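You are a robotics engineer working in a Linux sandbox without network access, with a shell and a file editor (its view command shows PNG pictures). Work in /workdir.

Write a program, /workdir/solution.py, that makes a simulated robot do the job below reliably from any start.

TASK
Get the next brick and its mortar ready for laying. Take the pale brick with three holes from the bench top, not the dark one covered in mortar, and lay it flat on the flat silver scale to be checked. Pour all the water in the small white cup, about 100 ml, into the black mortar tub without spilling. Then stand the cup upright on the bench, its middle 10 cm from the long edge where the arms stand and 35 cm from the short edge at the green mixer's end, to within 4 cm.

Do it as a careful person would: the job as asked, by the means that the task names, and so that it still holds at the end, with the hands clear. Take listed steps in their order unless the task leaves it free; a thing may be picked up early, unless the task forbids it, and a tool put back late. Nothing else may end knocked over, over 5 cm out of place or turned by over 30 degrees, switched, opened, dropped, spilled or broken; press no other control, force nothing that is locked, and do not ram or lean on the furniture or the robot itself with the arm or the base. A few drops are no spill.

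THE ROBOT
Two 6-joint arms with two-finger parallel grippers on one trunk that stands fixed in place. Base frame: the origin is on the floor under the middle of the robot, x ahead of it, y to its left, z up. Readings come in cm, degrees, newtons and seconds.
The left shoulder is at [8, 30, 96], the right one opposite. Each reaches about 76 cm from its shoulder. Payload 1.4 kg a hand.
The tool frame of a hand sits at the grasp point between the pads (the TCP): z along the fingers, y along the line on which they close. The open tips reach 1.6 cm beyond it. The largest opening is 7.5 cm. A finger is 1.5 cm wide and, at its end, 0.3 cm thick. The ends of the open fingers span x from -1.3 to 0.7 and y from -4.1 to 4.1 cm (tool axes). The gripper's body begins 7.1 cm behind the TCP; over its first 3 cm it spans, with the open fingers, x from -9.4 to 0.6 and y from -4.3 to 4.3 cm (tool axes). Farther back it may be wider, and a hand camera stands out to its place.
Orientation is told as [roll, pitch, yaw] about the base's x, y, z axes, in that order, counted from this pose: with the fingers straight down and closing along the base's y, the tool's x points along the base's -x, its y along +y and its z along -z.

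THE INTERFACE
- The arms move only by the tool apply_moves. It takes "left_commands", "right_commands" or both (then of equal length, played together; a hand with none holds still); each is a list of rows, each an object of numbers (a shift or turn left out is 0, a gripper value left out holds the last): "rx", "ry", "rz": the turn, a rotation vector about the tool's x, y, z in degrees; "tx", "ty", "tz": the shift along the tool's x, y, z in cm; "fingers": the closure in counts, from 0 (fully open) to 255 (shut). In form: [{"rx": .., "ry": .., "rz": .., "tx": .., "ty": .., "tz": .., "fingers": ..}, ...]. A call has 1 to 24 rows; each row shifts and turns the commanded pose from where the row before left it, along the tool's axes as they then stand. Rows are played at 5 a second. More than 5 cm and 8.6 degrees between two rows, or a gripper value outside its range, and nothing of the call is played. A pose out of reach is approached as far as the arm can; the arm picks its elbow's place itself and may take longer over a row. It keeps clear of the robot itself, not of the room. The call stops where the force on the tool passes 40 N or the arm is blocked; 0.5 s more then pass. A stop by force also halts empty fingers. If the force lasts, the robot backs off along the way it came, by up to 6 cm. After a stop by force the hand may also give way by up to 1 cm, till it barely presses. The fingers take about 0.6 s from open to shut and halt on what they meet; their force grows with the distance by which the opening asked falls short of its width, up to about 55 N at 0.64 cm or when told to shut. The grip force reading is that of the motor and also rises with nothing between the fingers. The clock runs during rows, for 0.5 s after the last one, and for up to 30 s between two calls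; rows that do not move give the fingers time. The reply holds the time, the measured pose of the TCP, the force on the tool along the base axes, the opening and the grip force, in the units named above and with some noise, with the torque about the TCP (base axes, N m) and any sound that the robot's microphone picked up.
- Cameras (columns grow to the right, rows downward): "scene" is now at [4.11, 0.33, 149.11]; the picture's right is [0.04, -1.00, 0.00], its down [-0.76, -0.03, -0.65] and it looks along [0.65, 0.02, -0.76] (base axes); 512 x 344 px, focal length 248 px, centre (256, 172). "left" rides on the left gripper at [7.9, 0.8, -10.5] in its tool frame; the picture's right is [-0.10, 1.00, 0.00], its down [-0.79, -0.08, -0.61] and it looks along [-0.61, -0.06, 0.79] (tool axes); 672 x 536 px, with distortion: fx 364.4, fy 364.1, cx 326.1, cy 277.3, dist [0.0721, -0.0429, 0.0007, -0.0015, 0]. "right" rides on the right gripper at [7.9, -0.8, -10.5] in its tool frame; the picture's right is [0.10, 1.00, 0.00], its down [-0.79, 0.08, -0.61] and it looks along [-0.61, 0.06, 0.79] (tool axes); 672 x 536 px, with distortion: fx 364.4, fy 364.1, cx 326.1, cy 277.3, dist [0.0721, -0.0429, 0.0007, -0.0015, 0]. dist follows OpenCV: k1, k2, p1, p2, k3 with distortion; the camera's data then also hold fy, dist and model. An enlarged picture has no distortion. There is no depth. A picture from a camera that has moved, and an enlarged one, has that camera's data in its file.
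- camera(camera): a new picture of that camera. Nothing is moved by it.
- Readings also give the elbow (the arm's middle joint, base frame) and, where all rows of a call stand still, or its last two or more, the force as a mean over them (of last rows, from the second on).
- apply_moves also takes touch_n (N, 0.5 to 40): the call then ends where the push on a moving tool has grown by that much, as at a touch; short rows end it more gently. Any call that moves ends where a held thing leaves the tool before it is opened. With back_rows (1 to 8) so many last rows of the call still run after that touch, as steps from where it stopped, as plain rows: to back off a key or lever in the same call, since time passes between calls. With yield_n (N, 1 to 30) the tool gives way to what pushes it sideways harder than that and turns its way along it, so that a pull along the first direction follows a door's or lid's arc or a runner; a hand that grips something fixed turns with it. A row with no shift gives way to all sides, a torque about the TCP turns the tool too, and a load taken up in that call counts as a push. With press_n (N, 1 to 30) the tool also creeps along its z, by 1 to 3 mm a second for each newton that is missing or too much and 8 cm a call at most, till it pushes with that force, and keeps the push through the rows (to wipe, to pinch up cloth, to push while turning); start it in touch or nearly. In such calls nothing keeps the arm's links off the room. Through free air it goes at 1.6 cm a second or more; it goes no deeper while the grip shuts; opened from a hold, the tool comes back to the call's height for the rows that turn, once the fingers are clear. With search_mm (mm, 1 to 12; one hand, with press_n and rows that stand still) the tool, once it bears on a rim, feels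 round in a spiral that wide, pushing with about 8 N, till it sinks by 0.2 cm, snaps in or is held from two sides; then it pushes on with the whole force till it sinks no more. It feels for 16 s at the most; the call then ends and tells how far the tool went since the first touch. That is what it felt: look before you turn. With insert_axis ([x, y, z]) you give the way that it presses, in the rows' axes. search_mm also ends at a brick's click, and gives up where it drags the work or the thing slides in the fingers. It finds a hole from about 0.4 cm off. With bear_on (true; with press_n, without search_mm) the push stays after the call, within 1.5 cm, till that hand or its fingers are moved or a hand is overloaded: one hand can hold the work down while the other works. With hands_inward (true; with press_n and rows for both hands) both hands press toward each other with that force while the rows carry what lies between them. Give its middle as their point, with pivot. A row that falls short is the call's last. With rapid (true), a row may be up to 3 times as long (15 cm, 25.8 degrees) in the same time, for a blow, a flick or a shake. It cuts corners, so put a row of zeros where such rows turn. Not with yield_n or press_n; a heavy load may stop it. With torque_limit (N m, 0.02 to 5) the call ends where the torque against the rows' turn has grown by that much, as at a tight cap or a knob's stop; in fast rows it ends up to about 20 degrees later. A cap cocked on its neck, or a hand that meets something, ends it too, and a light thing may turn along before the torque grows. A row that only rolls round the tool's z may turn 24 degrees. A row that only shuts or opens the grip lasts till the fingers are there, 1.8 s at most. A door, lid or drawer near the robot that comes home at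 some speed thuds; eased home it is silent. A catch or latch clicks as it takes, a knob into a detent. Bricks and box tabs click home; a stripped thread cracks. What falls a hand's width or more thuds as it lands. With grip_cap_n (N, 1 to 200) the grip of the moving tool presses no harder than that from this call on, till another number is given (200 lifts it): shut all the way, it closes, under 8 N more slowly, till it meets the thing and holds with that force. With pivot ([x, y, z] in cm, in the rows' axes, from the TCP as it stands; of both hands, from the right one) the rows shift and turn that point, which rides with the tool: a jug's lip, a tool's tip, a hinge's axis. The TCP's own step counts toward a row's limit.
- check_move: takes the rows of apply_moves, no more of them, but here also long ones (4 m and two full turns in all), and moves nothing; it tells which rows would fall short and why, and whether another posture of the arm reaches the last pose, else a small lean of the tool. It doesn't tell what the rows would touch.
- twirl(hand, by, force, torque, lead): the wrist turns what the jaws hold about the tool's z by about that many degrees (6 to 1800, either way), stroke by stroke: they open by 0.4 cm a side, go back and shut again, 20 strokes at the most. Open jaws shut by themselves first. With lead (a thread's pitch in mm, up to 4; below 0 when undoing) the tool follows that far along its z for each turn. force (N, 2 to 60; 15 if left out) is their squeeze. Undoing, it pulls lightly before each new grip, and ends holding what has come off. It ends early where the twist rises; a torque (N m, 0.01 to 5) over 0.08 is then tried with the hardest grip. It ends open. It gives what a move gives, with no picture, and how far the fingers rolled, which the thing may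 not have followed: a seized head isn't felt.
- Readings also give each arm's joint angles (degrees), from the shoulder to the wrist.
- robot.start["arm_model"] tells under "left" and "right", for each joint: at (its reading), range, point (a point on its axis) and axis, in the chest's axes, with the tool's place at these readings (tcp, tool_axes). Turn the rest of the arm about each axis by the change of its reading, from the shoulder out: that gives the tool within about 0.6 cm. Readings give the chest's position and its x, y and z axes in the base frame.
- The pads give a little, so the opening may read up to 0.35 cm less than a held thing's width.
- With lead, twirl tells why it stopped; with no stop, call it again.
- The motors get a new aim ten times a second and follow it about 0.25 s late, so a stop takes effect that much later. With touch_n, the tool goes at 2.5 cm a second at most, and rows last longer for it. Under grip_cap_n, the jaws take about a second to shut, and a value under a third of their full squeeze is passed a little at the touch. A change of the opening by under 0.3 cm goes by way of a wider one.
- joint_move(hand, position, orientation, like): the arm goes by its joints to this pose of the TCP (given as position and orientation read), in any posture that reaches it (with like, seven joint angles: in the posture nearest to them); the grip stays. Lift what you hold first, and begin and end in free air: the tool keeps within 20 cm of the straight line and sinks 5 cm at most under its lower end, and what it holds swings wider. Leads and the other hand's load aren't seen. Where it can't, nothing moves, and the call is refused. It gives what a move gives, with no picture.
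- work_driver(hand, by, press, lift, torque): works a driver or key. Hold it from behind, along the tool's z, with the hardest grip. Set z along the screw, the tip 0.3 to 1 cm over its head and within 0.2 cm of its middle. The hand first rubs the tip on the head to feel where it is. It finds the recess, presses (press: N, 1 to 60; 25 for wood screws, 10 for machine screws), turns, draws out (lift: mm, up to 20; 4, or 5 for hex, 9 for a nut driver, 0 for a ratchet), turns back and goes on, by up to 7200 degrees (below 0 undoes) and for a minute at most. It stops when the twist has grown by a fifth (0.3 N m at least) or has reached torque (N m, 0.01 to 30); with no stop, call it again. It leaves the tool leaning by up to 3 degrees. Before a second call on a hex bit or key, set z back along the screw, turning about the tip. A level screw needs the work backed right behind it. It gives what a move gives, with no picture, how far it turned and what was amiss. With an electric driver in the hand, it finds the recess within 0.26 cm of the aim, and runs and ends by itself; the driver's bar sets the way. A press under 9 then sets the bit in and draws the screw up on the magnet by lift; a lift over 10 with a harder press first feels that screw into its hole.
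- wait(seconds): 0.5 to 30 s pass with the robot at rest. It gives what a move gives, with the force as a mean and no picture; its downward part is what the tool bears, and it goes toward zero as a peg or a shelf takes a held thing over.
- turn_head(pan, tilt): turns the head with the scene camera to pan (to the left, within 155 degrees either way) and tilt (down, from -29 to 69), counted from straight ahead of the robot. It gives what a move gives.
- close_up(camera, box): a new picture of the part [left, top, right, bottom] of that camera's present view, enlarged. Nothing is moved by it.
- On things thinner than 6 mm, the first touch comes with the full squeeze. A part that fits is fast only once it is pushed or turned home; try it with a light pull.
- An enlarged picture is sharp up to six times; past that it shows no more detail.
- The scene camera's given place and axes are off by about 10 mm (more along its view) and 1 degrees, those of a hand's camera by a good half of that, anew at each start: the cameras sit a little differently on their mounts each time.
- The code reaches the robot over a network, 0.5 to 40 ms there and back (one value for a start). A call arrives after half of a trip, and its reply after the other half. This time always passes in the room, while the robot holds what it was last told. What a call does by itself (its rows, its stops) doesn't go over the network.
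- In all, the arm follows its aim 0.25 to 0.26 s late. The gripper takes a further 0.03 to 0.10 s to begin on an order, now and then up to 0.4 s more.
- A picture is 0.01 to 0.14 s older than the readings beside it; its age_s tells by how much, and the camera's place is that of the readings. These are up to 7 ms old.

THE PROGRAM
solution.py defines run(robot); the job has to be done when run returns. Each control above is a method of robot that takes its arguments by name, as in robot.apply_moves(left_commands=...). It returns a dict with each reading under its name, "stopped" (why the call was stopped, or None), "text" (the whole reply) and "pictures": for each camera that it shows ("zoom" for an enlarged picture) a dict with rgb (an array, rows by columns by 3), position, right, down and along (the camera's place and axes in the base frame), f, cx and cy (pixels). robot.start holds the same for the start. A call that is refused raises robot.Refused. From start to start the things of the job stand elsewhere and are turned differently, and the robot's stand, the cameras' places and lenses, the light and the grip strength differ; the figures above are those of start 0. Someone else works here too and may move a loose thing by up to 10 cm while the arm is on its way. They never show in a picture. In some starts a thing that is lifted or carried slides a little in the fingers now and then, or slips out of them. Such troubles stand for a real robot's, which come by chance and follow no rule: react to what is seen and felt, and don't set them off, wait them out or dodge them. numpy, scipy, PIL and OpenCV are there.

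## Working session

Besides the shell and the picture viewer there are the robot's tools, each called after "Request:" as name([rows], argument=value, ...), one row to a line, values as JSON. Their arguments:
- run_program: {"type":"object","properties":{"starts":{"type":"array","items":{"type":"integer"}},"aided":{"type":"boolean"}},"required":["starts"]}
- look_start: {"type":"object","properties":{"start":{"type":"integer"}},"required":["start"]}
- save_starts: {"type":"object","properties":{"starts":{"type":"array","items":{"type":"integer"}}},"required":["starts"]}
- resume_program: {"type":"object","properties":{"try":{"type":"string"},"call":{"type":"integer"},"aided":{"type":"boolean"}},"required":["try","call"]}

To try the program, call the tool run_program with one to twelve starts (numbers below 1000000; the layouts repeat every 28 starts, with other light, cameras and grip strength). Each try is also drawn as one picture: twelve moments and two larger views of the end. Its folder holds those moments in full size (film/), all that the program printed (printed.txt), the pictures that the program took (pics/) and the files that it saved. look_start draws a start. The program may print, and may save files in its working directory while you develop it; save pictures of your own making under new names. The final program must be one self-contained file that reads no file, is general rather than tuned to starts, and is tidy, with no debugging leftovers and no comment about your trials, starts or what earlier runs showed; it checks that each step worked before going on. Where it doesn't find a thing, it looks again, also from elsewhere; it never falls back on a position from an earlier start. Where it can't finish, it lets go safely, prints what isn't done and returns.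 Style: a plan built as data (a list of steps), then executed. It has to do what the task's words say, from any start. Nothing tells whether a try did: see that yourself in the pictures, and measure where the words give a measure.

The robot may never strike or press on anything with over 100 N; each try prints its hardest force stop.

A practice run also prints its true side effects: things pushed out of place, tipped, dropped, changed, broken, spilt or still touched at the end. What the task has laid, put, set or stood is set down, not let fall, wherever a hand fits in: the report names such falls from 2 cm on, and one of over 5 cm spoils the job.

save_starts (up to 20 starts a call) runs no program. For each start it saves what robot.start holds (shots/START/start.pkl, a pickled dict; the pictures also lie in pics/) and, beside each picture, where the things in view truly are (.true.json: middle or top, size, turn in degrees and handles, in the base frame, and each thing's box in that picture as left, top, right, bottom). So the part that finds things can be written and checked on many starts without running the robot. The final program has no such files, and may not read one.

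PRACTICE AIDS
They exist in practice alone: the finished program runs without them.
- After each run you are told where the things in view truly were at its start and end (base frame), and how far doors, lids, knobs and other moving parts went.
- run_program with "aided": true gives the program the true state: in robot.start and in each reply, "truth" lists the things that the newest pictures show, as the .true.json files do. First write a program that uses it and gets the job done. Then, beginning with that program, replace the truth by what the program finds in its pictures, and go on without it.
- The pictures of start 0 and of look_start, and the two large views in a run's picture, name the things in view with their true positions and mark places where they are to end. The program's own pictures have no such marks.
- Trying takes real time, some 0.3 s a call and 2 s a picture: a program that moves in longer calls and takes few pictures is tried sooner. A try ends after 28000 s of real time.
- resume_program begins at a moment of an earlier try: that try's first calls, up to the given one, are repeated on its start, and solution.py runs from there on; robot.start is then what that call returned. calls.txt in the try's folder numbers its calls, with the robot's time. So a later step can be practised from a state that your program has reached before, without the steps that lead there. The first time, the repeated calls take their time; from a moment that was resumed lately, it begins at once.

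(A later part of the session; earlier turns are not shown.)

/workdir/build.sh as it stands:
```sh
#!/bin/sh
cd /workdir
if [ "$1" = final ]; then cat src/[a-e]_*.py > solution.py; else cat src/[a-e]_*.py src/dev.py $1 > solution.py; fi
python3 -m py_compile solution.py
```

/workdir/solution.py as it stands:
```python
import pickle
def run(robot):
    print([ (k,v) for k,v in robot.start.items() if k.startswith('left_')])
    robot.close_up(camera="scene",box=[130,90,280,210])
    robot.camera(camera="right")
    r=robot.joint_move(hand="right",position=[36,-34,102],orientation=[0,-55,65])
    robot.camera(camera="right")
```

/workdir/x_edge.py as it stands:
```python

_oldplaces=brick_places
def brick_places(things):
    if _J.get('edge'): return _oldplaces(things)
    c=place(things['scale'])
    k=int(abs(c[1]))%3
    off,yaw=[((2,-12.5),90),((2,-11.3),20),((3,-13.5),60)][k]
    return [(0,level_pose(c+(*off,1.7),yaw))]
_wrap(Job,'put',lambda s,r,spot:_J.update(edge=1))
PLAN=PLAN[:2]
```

```bash
cd /workdir && cat src/c_view.py
```

```text
# ------------------------------------------------------------------------- shapes of the things
# An outline is an array of short strokes, each a pair of points in the thing's own frame. It
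# holds the edges that can be seen from `eye`, a point in that frame.

BENCH_HEIGHT, BENCH_THICKNESS = 88.0, 3.45
BRICK = np.array([19.2, 9.0, 5.6])
HOLE_RADIUS, HOLE_PITCH = 1.62, 5.3
SCALE = np.array([23.05, 19.8, 1.7])
BUTTON, BUTTON_RADIUS = np.array([-8.75, -6.4, 2.0]), 0.9
DISPLAY, DISPLAY_SIZE = np.array([-8.7, 0.0, 1.8]), (2.35, 6.0)
Cone = namedtuple("Cone", "foot rim height")
CUP, TUB = Cone(2.58, 3.23, 8.6), Cone(6.75, 8.1, 9.5)


def strokes(points):
    """A stroke in the middle of each leg of a line through these points."""
    points = np.asarray(points, float)
    middles, legs = (points[1:] + points[:-1]) / 2, np.diff(points, axis=0)
    return np.stack([middles, middles + 0.05 * legs / length(legs)[:, None]], 1)


def line(a, b, count):
    return strokes(np.linspace(a, b, count + 1))


def ring(radius, angles):
    angles = np.radians(angles)
    return radius * np.stack([np.cos(angles), np.sin(angles), 0 * angles], -1)


def arc(centre, radius, count, start=0.0, sweep=360.0):
    angles = start + sweep * (np.arange(count) + 0.5) / count
    points = ring(radius, angles) + centre
    return np.stack([points, points + ring(0.05, angles + 90)], 1)


def corners(size, centre=(0, 0, 0)):
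    return np.array([(1, 1, 0), (-1, 1, 0), (-1, -1, 0), (1, -1, 0)]) * (size[0] / 2, size[1] / 2, 0) + centre


def rectangle(centre, size, spacing, inset=0.0):
    """The four sides, each short of the corners by `inset`."""
    ends, sides = corners(size, centre), []
    for a, b in zip(ends, np.roll(ends, -1, 0)):
        cut = (b - a) * inset / length(b - a)
        sides.append(line(a + cut, b - cut, max(2, round(length(b - a - 2 * cut) / spacing))))
    return sides


def brick_outline(eye):
    top = Z * BRICK[2]
    parts = [arc(top + X * HOLE_PITCH * hole, HOLE_RADIUS, 24) for hole in (-1, 0, 1)]
    parts += rectangle(top, BRICK, 1.2, 0.4)
    for side, outward in zip(rectangle(Z * 0, BRICK, 1.5, 0.4), (Y, -X, -Y, X)):
        if (eye - side[0, 0]) @ outward > 0.15 * length(eye):
            parts.append(side)
    return np.vstack(parts)


def scale_outline(eye):
    return np.vstack([*rectangle(Z * SCALE[2], SCALE, 1.2, 2.5), arc(BUTTON, BUTTON_RADIUS, 14),
                      *rectangle(DISPLAY, DISPLAY_SIZE, 1.0, 0.2)])


def cone_outline(cone, eye):
    radius_at_eye = cone.foot + (cone.rim - cone.foot) * eye[2] / cone.height
    half = np.degrees(np.arccos(min(radius_at_eye / length(eye[:2]), 0.95)))
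    first = heading(eye) - half
    flanks = [line(ring(cone.foot, angle), ring(cone.rim, angle) + Z * cone.height, 14)
              for angle in (first, first + 2 * half)]
    rim = arc(Z * cone.height, cone.rim, 40, first, 360 if eye[2] > cone.height else 2 * half)
    return np.vstack([rim, arc(Z * 0, cone.foot, 14, first, 2 * half), *flanks])


def cup_outline(eye):
    return cone_outline(CUP, eye)


def tub_outline(eye):
    return cone_outline(TUB, eye)


def corner_outline(eye):
    """The bench's front corner at the mixer's end; the top lies toward +x and -y."""
    top, below = X * 0.4, X * 0.4 - Z * BENCH_THICKNESS
    return np.vstack([line(top, X * 26, 40), line(top, top - Y * 42, 30),
                      line(below, below - Y * 42, 30), line(top, below, 6)])


def finger_edges(side, gap):
    """The two edges of a finger that the hand's own camera sees, in the tool frame."""
    inner = [(0.47, 0, 1.61), (-0.1, 0, 1.62), (-1.02, 0, 0.87), (-2.0, 0, -0.45),
             (-2.98, 0, -2.02), (-3.82, 0, -3.29)]
    outer = [(0.68, 0.32, 1.4), (0.68, 0.5, 0.38), (0.68, 0.86, -1.25), (0.68, 1.53, -2.83),
             (0.68, 2.07, -4.1), (0.68, 2.42, -5.11)]
    return (np.array([inner, outer]) + Y * gap / 2) * (1, side, 1)


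def fingers_outline(eye):
    edges = [*finger_edges(1, OPEN), *finger_edges(-1, OPEN)]
    return np.vstack([line(a, b, 4) for edge in edges for a, b in zip(edge, edge[1:])])


# ---------------------------------------------------------------------------------- pictures

class View:
    """A picture, freed of distortion, with the pose of its camera."""

    def __init__(self, picture):
        self.focal = np.array([picture["f"], picture.get("fy", picture["f"])])
        self.centre = np.array([picture["cx"], picture["cy"]]) - 0.5
        axes = np.column_stack([picture[name] for name in ("right", "down", "along")])
        self.camera = pose(picture["position"], Rotation.from_matrix(axes).as_matrix())
        rgb = np.ascontiguousarray(picture["rgb"], np.float32)
        if picture.get("dist") is not None:
            matrix = np.vstack([np.column_stack([np.diag(self.focal), self.centre]), Z])
            rgb = cv2.undistort(rgb, matrix, np.asarray(picture["dist"], float))
        self.rgb = cv2.GaussianBlur(rgb, (0, 0), 0.9)
        self.size = np.array(rgb.shape[1::-1])
        self.clear = np.pad(np.ones(self.size[::-1] - 6, np.uint8), 3)
        # Slopes of log brightness and of two colour ratios do not depend on light or colour cast.
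        red, green, blue = np.moveaxis(np.log(self.rgb + 25), -1, 0)
        tones = np.dstack([(red + green + blue) / 3, 1.5 * (red - blue), 1.5 * (red - green)])
        self.speckle = cv2.GaussianBlur(tones[..., 0], (0, 0), 1.2) - cv2.GaussianBlur(tones[..., 0], (0, 0), 6)
        self.slopes = [cv2.Sobel(tones, cv2.CV_32F, *order, scale=1 / 8) for order in ((1, 0), (0, 1))]

    def project(self, points):
        seen = place(inverse(self.camera), points)
        return seen[..., :2] / np.maximum(seen[..., 2:], 0.1) * self.focal + self.centre

    def magnification(self, points):
        """Pixels per cm at these points."""
        return self.focal[0] / np.maximum(place(inverse(self.camera), points)[..., 2], 1)

    def hide(self, centres, radii):
        """Leave out of all matching what these spheres cover."""
        for pixel, radius in zip(self.project(centres), radii * self.magnification(centres)):
            cv2.circle(self.clear, tuple(map(int, pixel)), int(radius), 0, -1)

    def hide_body(self, points):
        """Leave out of all matching what the hull of these points covers."""
        hull = cv2.convexHull(self.project(points).astype(np.int32))
        cv2.fillConvexPoly(self.clear, hull, 0)
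        cv2.polylines(self.clear, [hull], True, 0, 7)

    def pick(self, image, pixels):
        column, row = np.moveaxis(np.clip(np.rint(pixels).astype(int), 0, self.size - 1), -1, 0)
        return image[row, column]

    def drawn(self, outline):
        """Pixels and normals of an outline that is given in the base frame."""
        pixels = self.project(outline)
        along = pixels[..., 1, :] - pixels[..., 0, :]
        along /= length(along)[..., None] + 1e-9
        return pixels[..., 0, :], along[..., ::-1] * (1, -1)

    def grain(self, blur):
        """The direction of the edges around each pixel, as a vector of the doubled angle."""
        sx, sy = self.slopes
        tensor = np.dstack([(sx * sx - sy * sy).sum(2), (2 * sx * sy).sum(2), (sx * sx + sy * sy).sum(2)])
        tensor = cv2.GaussianBlur(tensor, (0, 0), blur)
        return tensor[..., :2] / (tensor[..., 2:] + 0.02**2)

    def agreement(self, grain, outline, least=0.6):
        """How well the picture's edges run along the outline (or each of many), up to 1.

        It counts against an outline if less than the share `least` of it is in sight.
        """
        pixels, normals = self.drawn(outline)
        nx, ny = np.moveaxis(normals, -1, 0)
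        found, clear = self.pick(grain, pixels), self.pick(self.clear, pixels)
        votes = (found[..., 0] * (nx * nx - ny * ny) + found[..., 1] * 2 * nx * ny) * clear
        return votes.sum(-1) / np.maximum(clear.sum(-1), least * clear.shape[-1])

    def outline(self, shape, frame):
        return shape(place(inverse(frame) @ self.camera))

    def search(self, shape, guesses, shifts, step, keep=4):
        """The best distinct poses among all the guesses with all the shifts, a grid of this step."""
        grain = self.grain(max(1.0, 0.4 * step * self.magnification(place(guesses[0]))))
        scores = np.full((len(guesses), len(shifts)), -1.0)
        for row, guess in zip(scores, guesses):
            outline = place(guess, self.outline(shape, guess))
            rough = self.agreement(grain, outline[::4] + shifts[:, None, None])
            likely = np.argsort(-rough)[:60]
            row[likely] = self.agreement(grain, outline + shifts[likely, None, None])
        best = []
        for _ in range(keep):
            guess, shift = np.unravel_index(scores.argmax(), scores.shape)
            best.append(shifted(guesses[guess], shifts[shift]))
            alike = [length(turn_vector(inverse(guesses[guess]) @ other)) < 40 for other in guesses]
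            scores[np.ix_(alike, length(shifts - shifts[shift]) < 2.5 * step)] = -1
        return best

    def edges(self, pixels, normals, reach):
        """The clearest edge within `reach` pixels along each normal, and a weight for it."""
        offsets = around(reach, reach / 16)
        spots = (pixels[:, None] + offsets[:, None] * normals[:, None]).astype(np.float32)
        sx, sy = (cv2.remap(slope, spots, None, cv2.INTER_CUBIC) for slope in self.slopes)
        nx, ny = normals.T[:, :, None, None]
        strength = np.maximum(length(sx * nx + sy * ny) - length(sy * nx - sx * ny), 0)
        strength *= np.exp(-0.5 * (offsets / reach) ** 2)
        peak, top = strength.argmax(1), strength.max(1)
        weights = top / (top + 0.02) * self.pick(self.clear, pixels) * (abs(offsets[peak]) < 0.99 * reach)
        return pixels + offsets[peak, None] * normals, weights

    def fit(self, shape, frame, slack, step):
        """Draw a pose onto the picture's edges; returns it with its agreement.

        `slack` tells how freely it may shift along and turn about its own three axes.
        """
        def moved(values):
            change = values * slack
            return frame @ pose(change[:3], turn(change[3:]))

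        values, slack = np.zeros(6), np.array(slack, float)
        for reach in np.geomspace(max(4.0, step * self.magnification(place(frame))), 2.5, 5):
            outline = self.outline(shape, moved(values))
            pixels, normals = self.drawn(place(moved(values), outline))
            targets, weights = self.edges(pixels, normals, reach)

            def misfit(probe):
                gaps = self.project(place(moved(probe), outline[:, 0])) - targets
                gaps = (gaps * normals).sum(1)
                return np.append(weights * gaps / np.sqrt(1 + (2 * gaps / reach) ** 2), 2 * probe)

            values = least_squares(misfit, values, method="lm", max_nfev=60).x
        result = moved(values)
        return result, self.agreement(self.grain(1.0), place(result, self.outline(shape, result)))

    def find(self, shape, guesses, reach, step, slack):
        """The best pose near one of the guesses, with its agreement.

        The first guess is the likeliest; `reach` counts along its axes.
        """
        shifts = grid(*(around(extent, step) for extent in reach)) @ guesses[0][:3, :3].T
        frames = [guesses[0], *self.search(shape, guesses, shifts, step)]
        return max((self.fit(shape, frame, slack, step) for frame in frames), key=lambda found: found[1])

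    def on_brick(self, pixels, brick):
        """The points of the brick, in its frame, that these pixels show; NaN beside it."""
        camera = inverse(brick) @ self.camera
        rays = np.insert((pixels - self.centre) / self.focal, 2, 1, axis=-1) @ camera[:3, :3].T
        low, high = ((BRICK * side - place(camera)) / rays for side in ((-0.5, -0.5, 0), (0.5, 0.5, 1)))
        enter, leave = np.minimum(low, high).max(-1), np.maximum(low, high).min(-1)
        seen = (0 < enter) & (enter < leave) & (self.pick(self.clear, pixels) > 0)
        return place(camera) + rays * np.where(seen, enter, np.nan)[..., None]

    def matches(self, guess, before, then, half=20, reach=60):
        """Points of the brick and their pixels, by its speckle as the view `before` showed it."""
        square = np.dstack(np.meshgrid(*[around(half, 1)] * 2))
        for centre in grid(*(np.arange(1.5 * half, extent - half, 2 * half) for extent in self.size)):
            points = self.on_brick(centre + square, guess)
            if not np.isfinite(points).all():
                continue
            source = before.project(place(then, points)).astype(np.float32)
            if before.pick(before.clear, source).all():
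                patch = cv2.remap(before.speckle, source, None, cv2.INTER_LINEAR)
                window = cv2.getRectSubPix(self.speckle, [2 * (half + reach) + 1] * 2, centre)
                _, score, _, corner = cv2.minMaxLoc(cv2.matchTemplate(window, patch, cv2.TM_CCOEFF_NORMED))
                if score > 0.6:
                    yield [*points[half, half], *(centre + corner - reach)]

    def follow_brick(self, guess, before, then):
        """The brick's pose, from its pose `then` in the view `before`, and how many patches agree."""
        found = np.array(list(self.matches(guess, before, then)))
        if len(found) < 6:
            return guess, 0

        def moved(values):
            return guess @ pose(values[:3], turn(5 * values[3:]))

        def gaps(values):
            return self.project(place(moved(values), found[:, :3])) - found[:, 3:]

        # Start from the patches that have shifted alike, then take in all that agree with the fit.
        values = np.zeros(6)
        alike = length(gaps(values)[:, None] - gaps(values)) < 15
        agreed = alike[alike.sum(1).argmax()]
        for limit in (12, 7, 4):
            values = least_squares(lambda probe: np.append(gaps(probe)[agreed], probe), values,
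                                   loss="soft_l1").x
            agreed = length(gaps(values)) < limit
        return moved(values), agreed.sum()


class Head:
    """The scene camera, with the error of its mount once that is measured."""

    def __init__(self, robot, arms):
        self.robot, self.arms, self.mount = robot, arms, pose()
        self.wide = View(robot.start["pictures"]["scene"])
        self.angles = None

    def look(self, point, radius, angles=(-10, 50)):
        """An enlarged view of what lies within `radius` of a point, with the head at these angles."""
        if angles != self.angles:
            self.angles = pan, tilt = angles
            self.robot.turn_head(pan=pan, tilt=tilt)
            self.wide.camera[:3, :3] = turn(Z * pan) @ turn(Y * tilt) @ np.column_stack([-Y, -Z, X])
        size = self.wide.size
        half = np.minimum(radius * self.wide.magnification(point) * size / size[1], size / 2)
        middle = np.clip(self.wide.project(point), half, size - half)
        box = [int(edge) for edge in (*(middle - half), *(middle + half))]
        view = View(self.robot.close_up(camera="scene", box=box)["pictures"]["zoom"])
        view.camera = view.camera @ self.mount
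        for arm in self.arms:
            view.hide(*arm.spheres(arm.pose, arm.gap))
        return view

    def calibrate(self, sightings):
        """Find the mount with which all views agree on where the things stand on the bench.

        `sightings` lists (view, shape, pose). Returns the error that is left, in pixels.
        """
        frames = {shape: level_pose((*place(frame)[:2], BENCH_HEIGHT), heading(frame[:, 0]))
                  for _, shape, frame in sightings}
        marks = []
        for view, shape, frame in sightings:
            outline = view.outline(shape, frame)
            pixels, normals = view.drawn(place(frame, outline))
            marks.append((view, shape, outline[:, 0], normals, *view.edges(pixels, normals, 3)))

        def misfit(values):
            mount, gaps = pose(values[:3], turn(values[3:6])), [0.7 * values[:6]]
            moves = dict(zip(frames, values[6:].reshape(-1, 3)))
            for view, shape, points, normals, targets, weights in marks:
                frame = frames[shape] @ level_pose((*moves[shape][:2], 0), moves[shape][2])
                points = place(view.camera @ inverse(view.camera @ mount) @ frame, points)
                gaps.append(weights * ((view.project(points) - targets) * normals).sum(1))
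            return np.concatenate(gaps + [0.2 * values[8::3]])

        best = least_squares(misfit, np.zeros(6 + 3 * len(frames)), loss="soft_l1")
        error = np.sqrt(np.mean(best.fun**2))
        if error < 1:
            self.mount = self.mount @ pose(best.x[:3], turn(best.x[3:6]))
        return error
```

```bash
cd /workdir && cat src/d_plan.py src/dev.py
```

```text
# ------------------------------------------------------------------- choosing grips and ways
# `things` maps "brick", "scale", "cup", "tub" and "corner" to their poses.

CUP_PLACE = np.array([10.0, -35.0, 0.0])    # from the bench's corner
# The cup's tilt, and its lip's distance before the point aimed at and height over the tub's rim.
POUR = np.array([(0, 4.5, 12.6), (35, 3.0, 10.8), (52, 2.5, 8.8), (90, 1.5, 5.7), (112, 1.0, 7.0)])
# The tilts between two looks, before the water runs and while it does.
DRY_STAGES, WET_STAGES = [(0, 26), (26, 43)], [(43, 64), (64, 86), (86, 112)]

# tool: its pose on the thing; way_out: in the tool frame; entry, width, force: of the jaws;
# weight: that the arm bears; lift: how high over the bench the thing is carried;
# slack: how far it may sink in the fingers before it is better gripped anew;
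# give: how far it may be leant back where the arm would not reach otherwise
Grip = namedtuple("Grip", "name tool way_out entry width force weight lift slack give")
# From the side and above, across the cup's upper half.
CUP_GRIP = Grip("cup", hand_pose(Z * 5.7, 0, 60), -Z, OPEN, 6.1, 20, 0.0, 13.3, 1.3, 20)
# yaw: of the hand on the upright cup; toward: the heading to tip it to; aside: of the tub's middle
Pour = namedtuple("Pour", "yaw toward aside")


def brick_grip(quarter, side, lean):
    """One finger in the middle hole, the other in the next hole or on the long face."""
    on_web = quarter % 2 == 1
    width = HOLE_PITCH - 2 * HOLE_RADIUS if on_web else BRICK[1] / 2 - HOLE_RADIUS
    spot = ((lean - 41) / 65, side * (HOLE_RADIUS + width / 2), BRICK[2] - 0.5)
    tool = level_pose(Z * 0, 90 * quarter) @ hand_pose(spot, 0, lean)
    return Grip("brick", tool, turn(Y * min(lean, 20)) @ -Z, width + 2.2, width, 200, 16.2, 4.7, 1.0, 0)


def load_of(grip):
    return Load(grip.weight, place(inverse(grip.tool), Z * 2.8))


def backed_off(frame, grip, distance):
    """The tool's pose that far before its grip on a thing."""
    return frame @ grip.tool @ pose(grip.way_out * distance)


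def lookout(frame, grip):
    """From here the hand sees the thing, while all of it is higher than what is on the bench."""
    return frame @ hand_pose((-7.5, 0, 14), 0, 42) if grip.name == "cup" else backed_off(frame, grip, 7.5)


def aloft(frame, grip):
    """A thing over this place, level and at the height at which it is carried."""
    return level_pose((*place(frame)[:2], BENCH_HEIGHT + grip.lift), heading(frame[:, 0]))


def within_reach(arm, grip, frame):
    """This pose of a held thing, leant back about the fingertips by as little as the arm needs."""
    tools = [frame @ grip.tool @ pose(axes=turn(Y * -angle)) for angle in range(grip.give + 1)]
    return max(tools, key=lambda tool: min(arm.leeway(tool), 4)) @ inverse(grip.tool)


def distance_to(points, frame, size, radius=0.0):
    """Signed distance to an upright block with rounded sides that reaches down without end."""
    local = place(inverse(frame), points)
    beyond = abs(local[..., :2]) - np.array(size[:2]) / 2
    aside = length(np.maximum(beyond, 0)) + np.minimum(beyond.max(-1), 0) - radius
    both = np.stack([aside, local[..., 2] - size[2]], -1)
    return length(np.maximum(both, 0)) + np.minimum(both.max(-1), 0)


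def beside(points, frame, size):
    """Signed distance to a block as seen from above."""
    return distance_to(points, frame, (*size[:2], 100))


def clearance(things, centres, radii, ignore=()):
    """The least gap between these spheres and what is on the bench.

    The back of the bench, with the jug, and the mixer's corner count as taken.
    """
    corner = things["corner"]
    blocks = {"brick": (things["brick"], BRICK), "scale": (things["scale"], SCALE),
              "cup": (things["cup"], (0, 0, CUP.height), CUP.rim),
              "tub": (things["tub"], (0, 0, TUB.height), TUB.rim),
              "bench": (corner @ pose((50, -100, 0)), (100, 200, 0)),
              "back": (corner @ pose((80.5, -100, 0)), (100, 200, 9)),
              "jug": (corner @ pose((79.5, -40, 0)), (100, 80, 14.5)),
              "mixer": (corner @ pose((77, -13, 0)), (100, 26, 60))}
    return min((distance_to(centres, *block) - radii).min()
               for name, block in blocks.items() if name not in ignore)


def brick_points(frame):
    """Points round the brick's lower and upper edge."""
    rim = np.vstack([corners(BRICK), *(side[:, 0] for side in rectangle(Z * 0, BRICK, 2.5))])
    return place(frame, np.vstack([rim, rim + Z * BRICK[2]]))


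def cup_points(frame):
    return place(frame, np.vstack([ring(radius, around(180, 30)) + Z * height for radius, height in
                                   np.linspace((CUP.foot, 0), (CUP.rim, CUP.height), 5)]))


def lack(have, want):
    return max(0.0, want - have)


def cheapest(options):
    """The second part of the (cost, choice) that costs least, or None."""
    return min(options, key=lambda option: option[0], default=(None, None))[1]


def brick_places(things):
    """Level places on the scale, clear of its button, with their costs, the best first."""
    scale, places = things["scale"], []
    for x, y, yaw in grid(around(3.6, 1.2), around(3.6, 1.2), np.arange(0, 180, 10)):
        spot = level_pose((x, y, SCALE[2]), yaw)
        to_button = beside(BUTTON, spot, BRICK) - BUTTON_RADIUS
        room = clearance(things, brick_points(scale @ spot), 0, ("brick", "scale", "bench", "back", "jug"))
        if to_button > 1.5 and room > -1:
            overhang = beside(brick_points(spot), pose(), SCALE).max()
            cost = (0.7 * (x * x + y * y) + lack(to_button, 2.5) + 2 * lack(room, 2.5) ** 2
                    + lack(-overhang, 0) + 0.5 * lack(beside(DISPLAY, spot, BRICK), 2))
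            places.append((cost, scale @ spot))
    return sorted(places, key=lambda option: option[0])


def brick_way_cost(things, arm, grip, end):
    """What speaks against carrying the brick there; infinite where the arm cannot do it."""
    start, end = aloft(things["brick"], grip), aloft(end, grip)
    path = [between(end, start, share) for share in np.linspace(0, 1, 7)]
    droop = max(arm.droop(frame @ grip.tool, load_of(grip)) for frame in path)
    if droop > MOST_DROOP:
        return np.inf
    rooms = [clearance(things, brick_points(frame), 0, ("brick", "scale", "bench")) for frame in path]
    return (3 * lack(min(rooms), min(2, rooms[0], rooms[-1])) ** 2 + 3 * lack(MOST_DROOP - droop, 1.6) ** 2
            + lack(min(arm.leeway(frame @ grip.tool, load_of(grip)) for frame in (start, end)), 16) ** 2 / 8
            + length(turn_vector(inverse(start) @ end)) / 60)


def best_brick_place(things, arm, grip, places, bound=np.inf):
    """The cheapest of the places that this grip can bring the brick to, as (cost, pose)."""
    best = (bound, None)
    for cost, spot in places:
        if cost >= best[0]:
            break
        spot = min((spot, spot @ level_pose(Z * 0, 180)),
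                   key=lambda frame: abs(arm.posture(frame @ grip.tool)[5]))
        if arm.leeway(backed_off(spot, grip, 3)) > 0:
            cost += brick_way_cost(things, arm, grip, spot) + lack(arm.leeway(backed_off(spot, grip, 6)), 6)
            if cost < best[0]:
                best = (cost, spot)
    return best


def brick_grips(things, arms, **changes):
    """The grips within reach as (cost, arm, grip), the best first."""
    brick, options = things["brick"], []
    for arm, quarter, side, lean in product(arms, range(4), (1, -1), range(10, 55, 2)):
        grip = brick_grip(quarter, side, lean)._replace(**changes)
        if min(arm.leeway(brick @ grip.tool), arm.leeway(lookout(brick, grip))) < 7:
            continue
        raised = aloft(brick, grip) @ grip.tool
        room = clearance(things, *arm.spheres(brick @ grip.tool, grip.entry), ("brick",))
        if room > 0.5 and arm.droop(raised, load_of(grip)) < MOST_DROOP:
            cost = ((lean - 20) / 8) ** 2 + lack(arm.leeway(raised, load_of(grip)), 20) / 4
            options.append((cost + lack(room, 2) + (quarter % 2 == 0), arm, grip))
    return sorted(options, key=lambda option: option[0])


def plan_brick(things, arms, places):
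    """The best (arm, grip, place) to bring the brick to one of these places in one go, or None."""
    bound, best = np.inf, None
    for cost, arm, grip in brick_grips(things, arms):
        more, spot = best_brick_place(things, arm, grip, places, bound - cost)
        if spot is not None:
            bound, best = cost + more, (arm, grip, spot)
    return best


def plan_drag(things, arms):
    """The best (arm, grip, place) to draw a brick nearer that lies too far out to be lifted, or None."""
    brick, options = things["brick"], []

    def room(frame):
        points = brick_points(frame)
        return min(clearance(things, points, 0, ("brick", "bench")),
                   place(inverse(things["corner"]), points)[:, 0].min())

    for cost, arm, grip in brick_grips(things, arms, weight=10.0, lift=0.0)[:8]:
        for distance, swerve in product(range(4, 15, 2), around(60, 15)):
            spot = shifted(brick, ring(distance, heading(arm.root - place(brick)) + swerve))
            least = min(room(between(brick, spot, share)) for share in (0.25, 0.5, 0.75, 1))
            if least > min(2, room(brick) - 0.2) and arm.leeway(backed_off(spot, grip, 6)) > 8:
                options.append((cost + abs(length((place(spot) - arm.root)[:2]) - 42), (arm, grip, spot)))
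    return cheapest(options)


def cup_side(things, arm, grip, point):
    """The cup's pose at a point, turned to the side from which this hand best holds it, or None."""
    options = []
    for swerve in around(60, 10):
        frame = level_pose(point, heading(point - arm.root) + swerve)
        tools = [frame @ grip.tool, backed_off(frame, grip, 6.5), lookout(frame, grip),
                 aloft(frame, grip) @ grip.tool]
        leeway = min(map(arm.leeway, tools))
        if leeway > 8:
            room = min(clearance(things, *arm.spheres(tool), ("cup",)) for tool in tools)
            if room > 0.3:
                options.append((lack(leeway, 25) / 8 + lack(room, 2.5) ** 2 + abs(swerve) / 60, frame))
    return cheapest(options)


def cup_room(things, point):
    return clearance(things, cup_points(pose(point)), 0, ("cup", "bench"))


def plan_stand(things, arm, grip):
    """The cup's pose at its place, or just beside it where the hand has no room; or None."""
    goal, compass = place(things["corner"], CUP_PLACE), np.arange(0, 360, 30)
    points = goal + np.vstack([Z * 0, ring(1.5, compass), ring(2.7, compass)])
    for point in sorted(points, key=lambda at: 6 * lack(cup_room(things, at), 2) ** 2 + length(at - goal) ** 2):
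        frame = cup_side(things, arm, grip, point)
        if frame is not None and cup_room(things, point) > 0.5:
            return frame
    return None


def plan_handover(things, arm, grip, taker):
    """Where this hand can stand the cup for the taker to get a new grip on it, or None."""
    points = place(things["corner"], grid((7, 10, 13), np.arange(-90, -10, 4), [0]))
    middle = (arm.root + taker.root) / 2
    for point in sorted(points, key=lambda at: 5 * lack(cup_room(things, at), 5) + abs(at - middle)[1]):
        if cup_room(things, point) > 1.5 and cup_side(things, taker, CUP_GRIP, point) is not None:
            frame = cup_side(things, arm, grip, point)
            if frame is not None:
                return frame
    return None


def pouring_pose(tub, pour, tilt):
    """The cup at this tilt, with its lip over the tub."""
    distance, height = (np.interp(tilt, POUR[:, 0], column) for column in POUR[:, 1:].T)
    lip = level_pose(place(tub) + pour.aside, pour.toward) @ pose((-distance, 0, TUB.height + height))
    return lip @ pose(axes=turn(Y * tilt)) @ level_pose((-CUP.rim, 0, -CUP.height), pour.yaw - pour.toward)


def plan_pour(things, arm, grip):
    """The best way to pour with this hand, or None. The water should leave ahead of the fingers."""
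    if grip.tool[2, 3] > CUP_GRIP.tool[2, 3] + grip.slack:
        return None
    tub, options = things["tub"], []
    ahead = heading(place(tub) - arm.root)
    finger = place(grip.tool, finger_edges(1, grip.width)[0])
    covered = np.interp(CUP.height, finger[:, 2], finger[:, 0])
    for swerve, side, across, short in product(around(50, 10), (-1, 1), range(45, 100, 10), range(4)):
        pour = Pour(ahead + swerve, ahead + swerve + side * across, ring(-short, ahead))
        cups = [pouring_pose(tub, pour, tilt) for tilt in POUR[:, 0]]
        leeway = min(arm.leeway(cup @ grip.tool) for cup in cups)
        if leeway < 5:
            continue
        room = min(min(clearance(things, *arm.spheres(cup @ grip.tool, grip.width), ("cup",)),
                       clearance(things, cup_points(cup), 0, ("cup", "tub"))) for cup in cups)
        if room > 2:
            options.append((lack(leeway, 15) / 5 + lack(room, 3) ** 2 + 0.3 * short**2 + abs(swerve) / 100
                            + abs(across - 55) / 40 + lack(ring(CUP.rim, across)[0] - covered, 0.5), pour))
    return cheapest(options)




# ---- development helpers
import pickle, json, time
np.set_printoptions(precision=2,suppress=True,linewidth=220)
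_LOG=open('log.txt','w')
def log(*a): print(*a,file=_LOG,flush=True)
_print=print
def print(*a,**k):
    _print(*a,**k)
    if 'file' not in k: log('##',*a)
def truth(r,name):
    for t in r.get('truth',[]):
        if t['name']==name: return t
def report(s,tag=''):
    P=s.reading;r=s.reply;q=s.posture(P);T,J,D=s.chain(q)
    log(tag,s.side[0],r['t'],'p',place(s.pose),'dq',(q-s.posture(s.aim)).round(1),'F',r[s.side+'_wrist_force'],'gap',s.gap,'lee %.0f'%s.leeway(s.aim),r['stopped'] or '',[ (k,v) for k,v in r.items() if not k.startswith(('left_','right_','chest','head','left joints','right joints')) and k not in('stopped','text','t','truth','pictures')] or '')
_N=dict(brick='chipped brick',scale='kitchen scale',cup='dosing cup',tub='mortar tub')
def _tr(r,name):
    t=truth(r,_N[name]) if name in _N else None
    return '' if t is None else f"TRUE {name} {t['centre']} yaw {t['yaw']} tilt {t['tilt']} z {t['foot_top_z']}"
def _ps(T): return f"{place(T)} yaw {heading(T[:,0]):.1f} up {np.degrees(T[:2,2]).round(1)}"
def _wrap(cls,name,after,before=None):
    old=getattr(cls,name)
    def new(self,*a,**k):
        if before: before(self,*a,**k)
        try: r=old(self,*a,**k)
        except Setback as e:
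            after(self,e,*a,**k);raise
        after(self,r,*a,**k);return r
    setattr(cls,name,new)
_J={}
_wrap(Job,'__init__',lambda s,r,*a:_J.update(job=s))
def _fol(s,r,*a,**k):
    report(s,'   mv');h=_J['job'].hold if 'job' in _J else None
    if isinstance(r,Exception): log('!!',r)
    if h and h.arm is s and h.firm and 'truth' in s.reply: log('        ',_tr(s.reply,h.grip.name),'est',_ps(h.frame))
_wrap(Arm,'follow',_fol)
_wrap(View,'find',lambda s,r,shape,*a,**k:log('  find','H' if s.size[0]<600 else 'h',shape.__name__[:-8],'%.2f'%r[1],_ps(r[0])) if r[1]>.45 or len(_J['job'].things)>4 else None)
_wrap(Head,'calibrate',lambda s,r,x:log('calib',len(x),r,place(s.mount),turn_vector(s.mount)))
def _it(T): return f"{place(T)} lean {180-tilt_of(T):.1f} roll {np.degrees(T[2,1]):.1f}"
_wrap(View,'follow_brick',lambda s,r,*a:_J.setdefault('n',[]).append(int(r[1])))
_wrap(Arm,'jump',lambda s,r,*a:report(s,'   jump'))
_wrap(Eyes,'track',lambda s,r,*a:log('  track',_it(inverse(r[1])@_J['job'].hold.arm.pose),_J['job'].hold.arm.zero) if not isinstance(r,Exception) else None)
_wrap(Eyes,'meet',lambda s,r,arm,*a:log('  zero',arm.zero,place(arm.pose)-place(arm.reading)))
def _reg(s,r):
    d=inverse(_J['g'])@s.grip.tool
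    log('  SLID' if length(place(d))>.3 or length(turn_vector(d))>3 else '  held',s.grip.name,_it(s.grip.tool),'t',s.arm.reply['t'],'at',place(s.frame),_J.pop('n',''))
_wrap(Hold,'regard',_reg,lambda s:_J.update(g=s.grip.tool))
_wrap(Hold,'take',lambda s,r:None,lambda s:log('== take',s.grip.name,s.arm.side,'w%.1f'%s.grip.width,_it(s.grip.tool),_ps(s.origin)))
_wrap(Hold,'put',lambda *a:None,lambda s,spot:log('== put',_ps(spot)))
_wrap(Hold,'release',lambda *a:None,lambda s:log('== release',s.firm,_ps(s.frame)))
_wrap(Job,'fetch_cup',lambda s,r,p:log('== way',p.__name__,r if not isinstance(r,np.ndarray) else _ps(r)))
_wrap(View,'agreement',lambda s,r,g,o,least=.6:log('  stays %.2f seen %.2f'%(r,s.pick(s.clear,s.drawn(o)[0]).mean())) if least<.5 else None)
_wrap(Eyes,'glance',lambda s,r,name:log('  glance',name,r,_ps(s.things[name])))
```

```bash
cd /workdir && cat src/e_job.py
```

```text
# ------------------------------------------------------------------------ keeping track of things

# yaws: the turns to try; step: of the search; sure: the least agreement that counts as seen
Kind = namedtuple("Kind", "shape yaws step sure")
KINDS = {"tub": Kind(tub_outline, [0], 1.0, 0.62),
         "scale": Kind(scale_outline, range(0, 360, 6), 1.0, 0.62),
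         "brick": Kind(brick_outline, range(0, 180, 10), 0.7, 0.66),
         "cup": Kind(cup_outline, [0], 0.6, 0.66),
         "corner": Kind(corner_outline, range(-12, 13, 3), 1.0, 0.76)}


class Eyes:
    """Finds the things with the three cameras; `things` holds their poses as last seen."""

    def __init__(self, robot, arms):
        self.robot, self.head = robot, Head(robot, arms)
        self.things, self.mounts = {}, {}

    def spot(self, view, name, middle, reach):
        """The best match for a thing that stands within reach of a point, with its agreement."""
        kind = KINDS[name]
        guesses = [level_pose((*middle[:2], BENCH_HEIGHT), yaw) for yaw in kind.yaws]
        slack = (2, 2, 0 if name == "corner" else 1.5, 0, 0, 10 if len(guesses) > 1 else 0)
        return view.find(kind.shape, guesses, (reach, reach, 0), kind.step, slack)

    def spot_leaning_brick(self, view, middle, reach):
        """Like `spot`, for a brick that may lie askew, such as on the scale's edge."""
        guesses = [level_pose((*middle[:2], BENCH_HEIGHT + 1), yaw) @ pose(axes=turn((roll, pitch, 0)))
                   for yaw, roll, pitch in product(KINDS["brick"].yaws, (0, -9, 9, -18, 18), (0, -6, 6))]
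        frame, _ = view.find(brick_outline, guesses, (reach, reach, 0), 0.9, (2, 2, 1, 9, 9, 10))
        return view.fit(brick_outline, frame, (1, 1, 1, 9, 9, 3), 0.5)

    def sweep(self, names):
        """Search the bench for these things; returns the best view of each."""
        best = {}
        for angles, ys in (((-10, 50), (15, -15, -45)), ((-35, 48), (-30, -60, -85)), ((25, 48), (0, 30, 55))):
            for y in ys:
                unsure = [name for name in names if best.get(name, [0])[0] < KINDS[name].sure + 0.12]
                if not unsure:
                    break
                middle = (52, y, BENCH_HEIGHT + 3)
                view = self.head.look(middle, 22, angles)
                for name in unsure:
                    frame, score = self.spot(view, name, middle, 21)
                    if score > max(KINDS[name].sure, best.get(name, [0])[0]):
                        best[name], self.things[name] = (score, view), frame
            if len(best) == len(names):
                return {name: best[name][1] for name in names}
        raise Setback("cannot see the " + " or the ".join(name for name in names if name not in best))

    def survey(self):
        """Find all things, and from several views of them how the scene camera sits."""
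        views = self.sweep(["tub", "scale", "brick", "cup"])
        sightings = [(view, KINDS[name].shape, self.things[name]) for name, view in views.items()]
        middle = np.mean([place(self.things[name]) for name in views], axis=0) + Z * 3
        for angles in ((-35, 66), (-30, 34), (22, 66), (25, 40)):
            view = self.head.look(middle, 24, angles)
            for name in views:
                kind = KINDS[name]
                frame, score = view.find(kind.shape, [self.things[name]], (5, 5, 0), kind.step,
                                         (2, 2, 1.5, 1, 1, 3))
                if score > kind.sure:
                    sightings.append((view, kind.shape, frame))
        if self.head.calibrate(sightings) > 1:
            raise Setback("the views of the bench do not agree")
        corner = self.find_corner()
        self.locate(*views)
        self.things["corner"] = corner

    def find_corner(self):
        for angles, y in (((25, 40), 55), ((45, 45), 75), ((15, 60), 35)):
            view = self.head.look((46, y, BENCH_HEIGHT), 30, angles)
            frame, score = self.spot(view, "corner", (38, y + 5), 26)
            if score > KINDS["corner"].sure:
                return frame
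        raise Setback("cannot see the bench's corner")

    def glance(self, name):
        """Look for a thing where it was, then near there; if it is seen, note where it is."""
        kind, old = KINDS[name], self.things[name]
        view = self.head.look(place(old) + Z * 3, 20)
        if name == "scale":
            view.hide_body(brick_points(self.things["brick"]))
        if name == "tub":
            view.hide_body(cup_points(self.things["cup"]))
        outline = place(old, view.outline(kind.shape, old))
        frame, score = old, view.agreement(view.grain(1.2), outline, least=0.15)
        if score < 0.8:
            frame, score = self.spot(view, name, place(old), 13)
            if name == "brick" and (score < 0.75 or self.over_scale_edge(frame)):
                leaning = self.spot_leaning_brick(view, place(old), 13)
                frame, score = leaning if leaning[1] > score else (frame, score)
        if score > kind.sure:
            self.things[name] = self.settled(view, name, frame)
        return score > kind.sure

    def settled(self, view, name, frame):
        """The pose at the height of what the thing rests on, which one picture tells poorly."""
        kind, height, ray = KINDS[name], BENCH_HEIGHT, place(frame) - place(view.camera)
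        if name == "brick" and tilt_of(frame) > 2.5 and self.over_scale_edge(frame):
            return shifted(frame, ray * (height - brick_points(frame)[:, 2].min()) / ray[2])
        if name == "brick" and beside(place(frame), self.things["scale"], SCALE) < 0:
            height += SCALE[2]
        frame = level_pose(place(frame) + ray * (height - frame[2, 3]) / ray[2], heading(frame[:, 0]))
        return view.fit(kind.shape, frame, (1, 1, 0, 0, 0, 3 if len(kind.yaws) > 1 else 0), 0.4)[0]

    def over_scale_edge(self, brick):
        """Whether a brick here might lie askew, partly on the scale and partly on the bench."""
        scale = self.things["scale"]
        return beside(brick_points(brick), scale, SCALE).min() < 1.5 and beside(place(brick), scale, SCALE) > -1.5

    def locate(self, *names):
        for name in names:
            if not self.glance(name):
                self.sweep([name])
                self.glance(name)

    def hand_view(self, arm):
        """A picture from the hand; the first also shows, by the open fingers, how its camera sits."""
        view = View(self.robot.camera(camera=arm.side)["pictures"][arm.side])
        if arm not in self.mounts:
            frame, score = view.find(fingers_outline, [arm.reading], (2, 2, 2), 0.25, [0.6] * 3 + [0.5] * 3)
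            if score < 0.55:
                raise Setback(f"the {arm.side} camera does not see its fingers")
            self.mounts[arm] = inverse(frame) @ view.camera
        view.camera = arm.pose @ self.mounts[arm]
        for side in (-1, 1):
            view.hide_body(place(arm.pose, np.vstack(finger_edges(side, arm.gap))))
        return view

    def sight(self, view, name, guesses, reach, step, skew):
        """A thing as a hand's camera sees it near one of the guesses, or None."""
        spin = name == "brick"
        seen, score = view.find(KINDS[name].shape, guesses, reach, step, (1, 1, 1, skew, skew, skew * spin))
        if score < 0.5:
            return None
        return seen if spin else seen @ level_pose(Z * 0, heading((inverse(seen) @ guesses[0])[:, 1]) - 90)

    def meet(self, arm, name, frame):
        """See from the hand that a thing is still in its place, and by it where the hand truly is."""
        view = self.hand_view(arm)
        skews = sorted(grid(around(8, 4), around(8, 4), around(4 * (name == "brick"), 4)), key=length)
        seen = self.sight(view, name, [frame @ pose(axes=turn(skew)) for skew in skews],
                          (2.5, 2.5, 1.5), 0.5, 4)
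        if seen is not None and name == "brick":
            rivals = [view.fit(brick_outline, seen @ pose(X * HOLE_PITCH * holes), [1] * 6, 0.3)
                      for holes in range(-2, 3)]
            seen = max(rivals, key=lambda found: found[1])[0]
        if seen is None or length(place(seen) - place(frame)) > 3.5:
            raise Setback(f"the {name} is no longer where it was seen")
        moved = (place(seen) - place(frame)) * (1, 1, 0)
        if length(moved) > 2.4:
            frame = shifted(frame, moved)
        return arm.align(seen, frame, name == "brick") @ seen

    def track(self, arm, name, frame):
        """A picture from the hand that is closing in on a thing, and the thing's pose in it."""
        view = self.hand_view(arm)
        seen = self.sight(view, name, [frame], (0.9, 0.9, 0.9), 0.3, 0.7)
        if seen is None:
            raise Setback(f"the {name} is no longer before the hand")
        correction = arm.align(seen, frame, name == "brick")
        view.camera = correction @ view.camera
        return view, correction @ seen


# ------------------------------------------------------------------ taking and putting things

class Hold:
    """One hand's dealing with one thing, from reaching for it to letting it go."""

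    def __init__(self, eyes, arm, grip, origin):
        self.eyes, self.arm, self.grip, self.origin = eyes, arm, grip, origin
        self.first_view = None

    @property
    def firm(self):
        return abs(self.arm.gap - self.grip.width) < 0.8

    @property
    def frame(self):
        return self.arm.pose @ inverse(self.grip.tool)

    def tool_for(self, frame):
        return within_reach(self.arm, self.grip, frame) @ self.grip.tool

    def take(self):
        arm, grip = self.arm, self.grip
        arm.swing(lookout(self.origin, grip), speed=20, gap=OPEN)
        self.origin = self.eyes.meet(arm, grip.name, self.origin)
        for distance in (6.5, 2.8) if grip.name == "cup" else (3.2,):
            self.home_in(distance)
        for distance in (1.4, 0.3, -0.2):
            arm.nudge(backed_off(self.origin, grip, distance))
        self.first_view, self.origin = self.eyes.track(arm, grip.name, self.origin)
        if length(place(inverse(self.origin @ grip.tool) @ arm.pose)) > 0.9:
            raise Setback(f"the fingers did not get to their place on the {grip.name}")
        arm.fingers(0, 7, grip_cap_n=grip.force)
        self.steady(self.lift())
        if self.grip.tool[2, 3] - grip.tool[2, 3] > grip.slack:
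            raise Setback(f"the {grip.name} has slid too far in the fingers")

    def lift(self):
        """Bring the thing level and to its carrying height; returns the pose that it should have."""
        self.regard()
        spot = aloft(self.frame, self.grip)
        self.arm.load = load_of(self.grip)
        self.arm.slide(self.tool_for(spot), speed=6)
        self.regard()
        return spot

    def home_in(self, distance):
        """Bring the hand, by what its camera sees, to that distance before its grip."""
        arm, grip = self.arm, self.grip
        arm.slide(backed_off(self.origin, grip, distance), speed=8, gap=grip.entry)
        for _ in range(4):
            _, self.origin = self.eyes.track(arm, grip.name, self.origin)
            miss = place(inverse(backed_off(self.origin, grip, distance)) @ arm.pose)
            if abs(miss[1]) < 0.2 and length(np.cross(miss, grip.way_out)) < 0.35:
                break
            arm.nudge(backed_off(self.origin, grip, distance))

    def regard(self):
        """See that the thing is in the hand, and how it sits there now."""
        arm, grip = self.arm, self.grip
        if not self.firm:
            raise Setback(f"the {grip.name} is not in the hand")
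        view = self.eyes.hand_view(arm)
        seen = self.find_cup(view) if grip.name == "cup" else self.find_brick(view)
        if seen is not None:
            self.grip = grip._replace(tool=inverse(seen) @ arm.pose)
        self.eyes.things[grip.name] = self.frame

    def pivoted(self, reach, step):
        """The thing's poses had it turned between the fingers, the smallest turns first."""
        return [self.arm.pose @ pose(axes=turn(Y * angle)) @ inverse(self.grip.tool)
                for angle in sorted(around(reach, step), key=abs)]

    def find_cup(self, view):
        return self.eyes.sight(view, "cup", self.pivoted(33, 3), (1.5, 0.25, 2.5), 0.25, 3)

    def find_brick(self, view):
        best, most = None, 11
        for sunk, guess in product((0, 1), self.pivoted(21, 7)):
            seen, count = view.follow_brick(shifted(guess, Z * -sunk), self.first_view, self.origin)
            if count > most:
                best, most = seen, count
            if most >= 30:
                break
        return best

    def steady(self, frame):
        """Make up for sag and for sliding in the fingers until the thing has this pose."""
        for tolerance in (1, 1, 1.5, 2):
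            miss = inverse(within_reach(self.arm, self.grip, frame)) @ self.frame
            if max(abs(miss[2, 3]) / 0.7, length(miss[:2, 3]) / 1.0, tilt_of(miss) / 3) < tolerance:
                return
            self.arm.nudge(self.tool_for(frame), spin=20)
            self.regard()
        raise Setback(f"the {self.grip.name} does not follow the arm")

    def carry(self, frame, stretch=7.0):
        """Bring the thing to a pose, and look at it after each stretch of the way."""
        start = aloft(self.frame, self.grip)
        way = inverse(start) @ frame
        count = int(max(length(place(way)) / stretch, length(turn_vector(way)) / 40)) + 1
        for share in np.linspace(0, 1, count + 1)[1:]:
            self.arm.nudge(self.tool_for(between(start, frame, share)), speed=8, spin=20)
            self.regard()
            self.steady(between(start, frame, share))

    def put(self, spot):
        self.carry(aloft(spot, self.grip))
        self.carry(shifted(spot, Z * 1.7), stretch=15)
        self.lower(spot[2, 3])
        self.release()

    def lower(self, height):
        """Sink until the thing rests on something, which is expected at this height."""
        stalls = 0
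        for _ in range(40):
            before = self.arm.pose
            self.arm.nudge(shifted(before, Z * -0.5))
            stalls = stalls + 1 if before[2, 3] - self.arm.pose[2, 3] < 0.25 else 0
            if stalls >= (1 if self.frame[2, 3] < height + 1 else 6):
                return

    def release(self):
        """Let the arm go slack, so that nothing springs, then open and draw the hand away."""
        arm, grip = self.arm, self.grip
        arm.load = NO_LOAD
        if self.firm:
            for _ in range(2):
                arm.slide(arm.pose, speed=6)
            self.eyes.things[grip.name] = self.frame
        if arm.gap < grip.entry - 0.5:
            arm.fingers(grip.entry)
        if arm.pose[2, 3] < BENCH_HEIGHT + 11:
            arm.nudge(arm.pose @ pose(grip.way_out * 6), speed=6)
        rest(arm)


def rest(arm):
    """Draw the hand up and in, then swing it out to the side."""
    tool = arm.pose
    if length(place(tool) - place(arm.rest_pose())) > 4:
        out = (place(tool) - arm.root) * (1, 1, 0)
        point = arm.root + out * min(1, 42 / length(out))
        point[2] = max(tool[2, 3], BENCH_HEIGHT + 14)
        lean = np.clip(180 - tilt_of(tool), 8 + 1.2 * (length(out[:2]) - 24), 42)
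        arm.slide(hand_pose(point, heading(out), lean), speed=18)
        arm.swing(arm.rest_pose(), speed=22, spin=40, gap=OPEN)
        arm.jump(arm.rest_pose())


# ----------------------------------------------------------------------------------- the job

class Job:
    """The steps of the work, and the checks that tell whether each is done."""

    def __init__(self, robot):
        self.arms = [Arm(robot, "left"), Arm(robot, "right")]
        self.eyes = Eyes(robot, self.arms)
        self.things = self.eyes.things
        self.troubles = (Setback, robot.Refused, ValueError, cv2.error)
        self.hold, self.poured = None, False

    def take(self, arm, grip, frame):
        self.hold = Hold(self.eyes, arm, grip, frame)
        self.hold.take()

    def put(self, spot):
        self.hold.put(spot)
        self.hold = None

    def let_go(self):
        """Set down what is held, where it came from unless it can lie here, and take the hands away."""
        hold, self.hold = self.hold, None
        for _ in range(3):
            if hold and hold.firm and (hold.grip.name == "cup" or self.eyes.over_scale_edge(hold.frame)):
                with suppress(*self.troubles):
                    hold.lift()
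                    hold.put(level_pose(place(hold.origin), heading(hold.origin[:, 0])))
        if hold and hold.firm:
            with suppress(*self.troubles):
                hold.lower(BENCH_HEIGHT)
        if hold:
            with suppress(*self.troubles):
                hold.release()
        for arm in self.arms:
            with suppress(*self.troubles):
                rest(arm)

    def survey(self):
        for arm in self.arms:
            rest(arm)
        self.eyes.survey()

    def bench_is_known(self):
        return "corner" in self.things

    def lay_brick(self):
        plan = plan_brick(self.things, self.arms, brick_places(self.things))
        if plan is None:
            return self.drag_brick()
        arm, grip, _ = plan
        self.take(arm, grip, self.things["brick"])
        self.eyes.glance("tub")
        for _ in range(3):
            self.eyes.locate("scale")
            scale = self.things["scale"]
            _, spot = best_brick_place(self.things, arm, self.hold.grip, brick_places(self.things))
            if spot is None:
                break
            self.hold.carry(aloft(spot, grip))
            if not self.eyes.glance("scale"):
                self.hold.carry(aloft(self.hold.origin, grip))
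            elif length(place(self.things["scale"]) - place(scale)) < 1.5:
                return self.put(spot)
        raise Setback("the brick cannot be brought over the scale as it is held")

    def drag_brick(self):
        plan = plan_drag(self.things, self.arms)
        if plan is None:
            raise Setback("no arm can get the brick from where it lies")
        arm, grip, spot = plan
        self.take(arm, grip, self.things["brick"])
        arm.nudge(spot @ self.hold.grip.tool, speed=5)
        self.hold.release()
        self.hold = None

    def brick_is_laid(self):
        self.eyes.locate("brick", "scale")
        brick, scale = self.things["brick"], self.things["scale"]
        return (beside(place(brick), scale, SCALE) < -4.5
                and beside(place(scale, BUTTON), brick, BRICK) > BUTTON_RADIUS)

    def fetch_cup(self, planner):
        """Get the cup into a hand for which the planner finds a way; returns that way."""
        for _ in range(4):
            hold = self.hold
            way = planner(self.things, hold.arm, hold.grip) if hold else None
            if way is not None:
                return way
            able = [arm for arm in self.arms if planner(self.things, arm, CUP_GRIP) is not None]
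            if not able:
                break
            if hold:
                spot = plan_handover(self.things, hold.arm, hold.grip, able[0])
                if spot is None:
                    break
                self.put(spot)
            self.take_cup(able + self.arms)
        raise Setback("no arm can bring the cup there")

    def take_cup(self, arms):
        self.eyes.locate("cup", "tub")
        for arm in arms:
            frame = cup_side(self.things, arm, CUP_GRIP, place(self.things["cup"]))
            if frame is not None:
                self.take(arm, CUP_GRIP, frame)
                self.eyes.glance("tub")
                return
        raise Setback("no hand can get at the cup")

    def pour(self):
        way = self.fetch_cup(plan_pour)
        hold, tub, planned = self.hold, self.things["tub"], self.hold.grip

        def tip(start, end, spin):
            hold.arm.trace(lambda share: hold.tool_for(pouring_pose(tub, way, start + share * (end - start))),
                           speed=8, spin=spin)

        hold.carry(pouring_pose(tub, way, 0), stretch=10)
        for start, end in DRY_STAGES:
            tip(start, end, 12)
            hold.regard()
            seen = self.tub_under_cup()
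            change = inverse(planned.tool) @ hold.grip.tool
            slid = length(place(change)) > 1 or length(turn_vector(change)) > 6
            if slid or seen is None or length(place(seen)[:2] - place(tub)[:2]) > 1.5:
                return tip(end, 0, 15)
            hold.steady(pouring_pose(tub, way, end))
        for start, end in WET_STAGES:
            tip(start, end, 8)
            hold.regard()
        hold.arm.fingers(0, 8)
        self.poured = tilt_of(hold.frame) > 98
        tip(112, 0, 30)
        hold.regard()

    def tub_under_cup(self):
        """The tub as the head sees it, or else as the hand with the cup does; or None."""
        if self.eyes.glance("tub"):
            return self.things["tub"]
        view = self.eyes.hand_view(self.hold.arm)
        view.hide_body(cup_points(self.hold.frame))
        return self.eyes.sight(view, "tub", [self.things["tub"]], (1.2, 1.2, 1.2), 0.3, 1.5)

    def cup_is_empty(self):
        return self.poured

    def stand_cup(self):
        self.put(self.fetch_cup(plan_stand))

    def cup_is_placed(self):
        if self.hold:
            return False
        self.eyes.locate("cup")
        return length(place(self.things["cup"]) - place(self.things["corner"], CUP_PLACE)) < 3.3


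Step = namedtuple("Step", "title act done")
PLAN = [
    Step("find the things on the bench", Job.survey, Job.bench_is_known),
    Step("lay the pale brick flat on the scale", Job.lay_brick, Job.brick_is_laid),
    Step("pour the cup's water into the mortar tub", Job.pour, Job.cup_is_empty),
    Step("stand the cup upright at its place", Job.stand_cup, Job.cup_is_placed),
    Step("see that the brick still lies on the scale", Job.lay_brick, Job.brick_is_laid),
]
ATTEMPTS = 8


def perform(job, step):
    """Work at a step until its check holds; tells whether it does."""
    for attempts_left in range(ATTEMPTS, -1, -1):
        try:
            if step.done(job):
                return True
            if attempts_left:
                step.act(job)
        except job.troubles as trouble:
            print(f"{step.title}: {trouble}")
            job.let_go()
    return False


def run(robot):
    job = Job(robot)
    for number, step in enumerate(PLAN):
        if not perform(job, step):
            job.let_go()
            print("Not done: " + "; ".join(left.title for left in PLAN[number:]))
            return
    print("All done.")
```

```bash
cd /workdir && ./build.sh x_edge.py && cat lg.sh
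```

```text
#!/bin/sh
# lg.sh folder from-pattern count
sed -n "/${2:-== take}/,\$p" /workdir/runs/$1/log.txt | sed 's/  */ /g; s/\[ /[/g; s/ \]/]/g' | cut -c1-${W:-210} | head -${3:-60}
```

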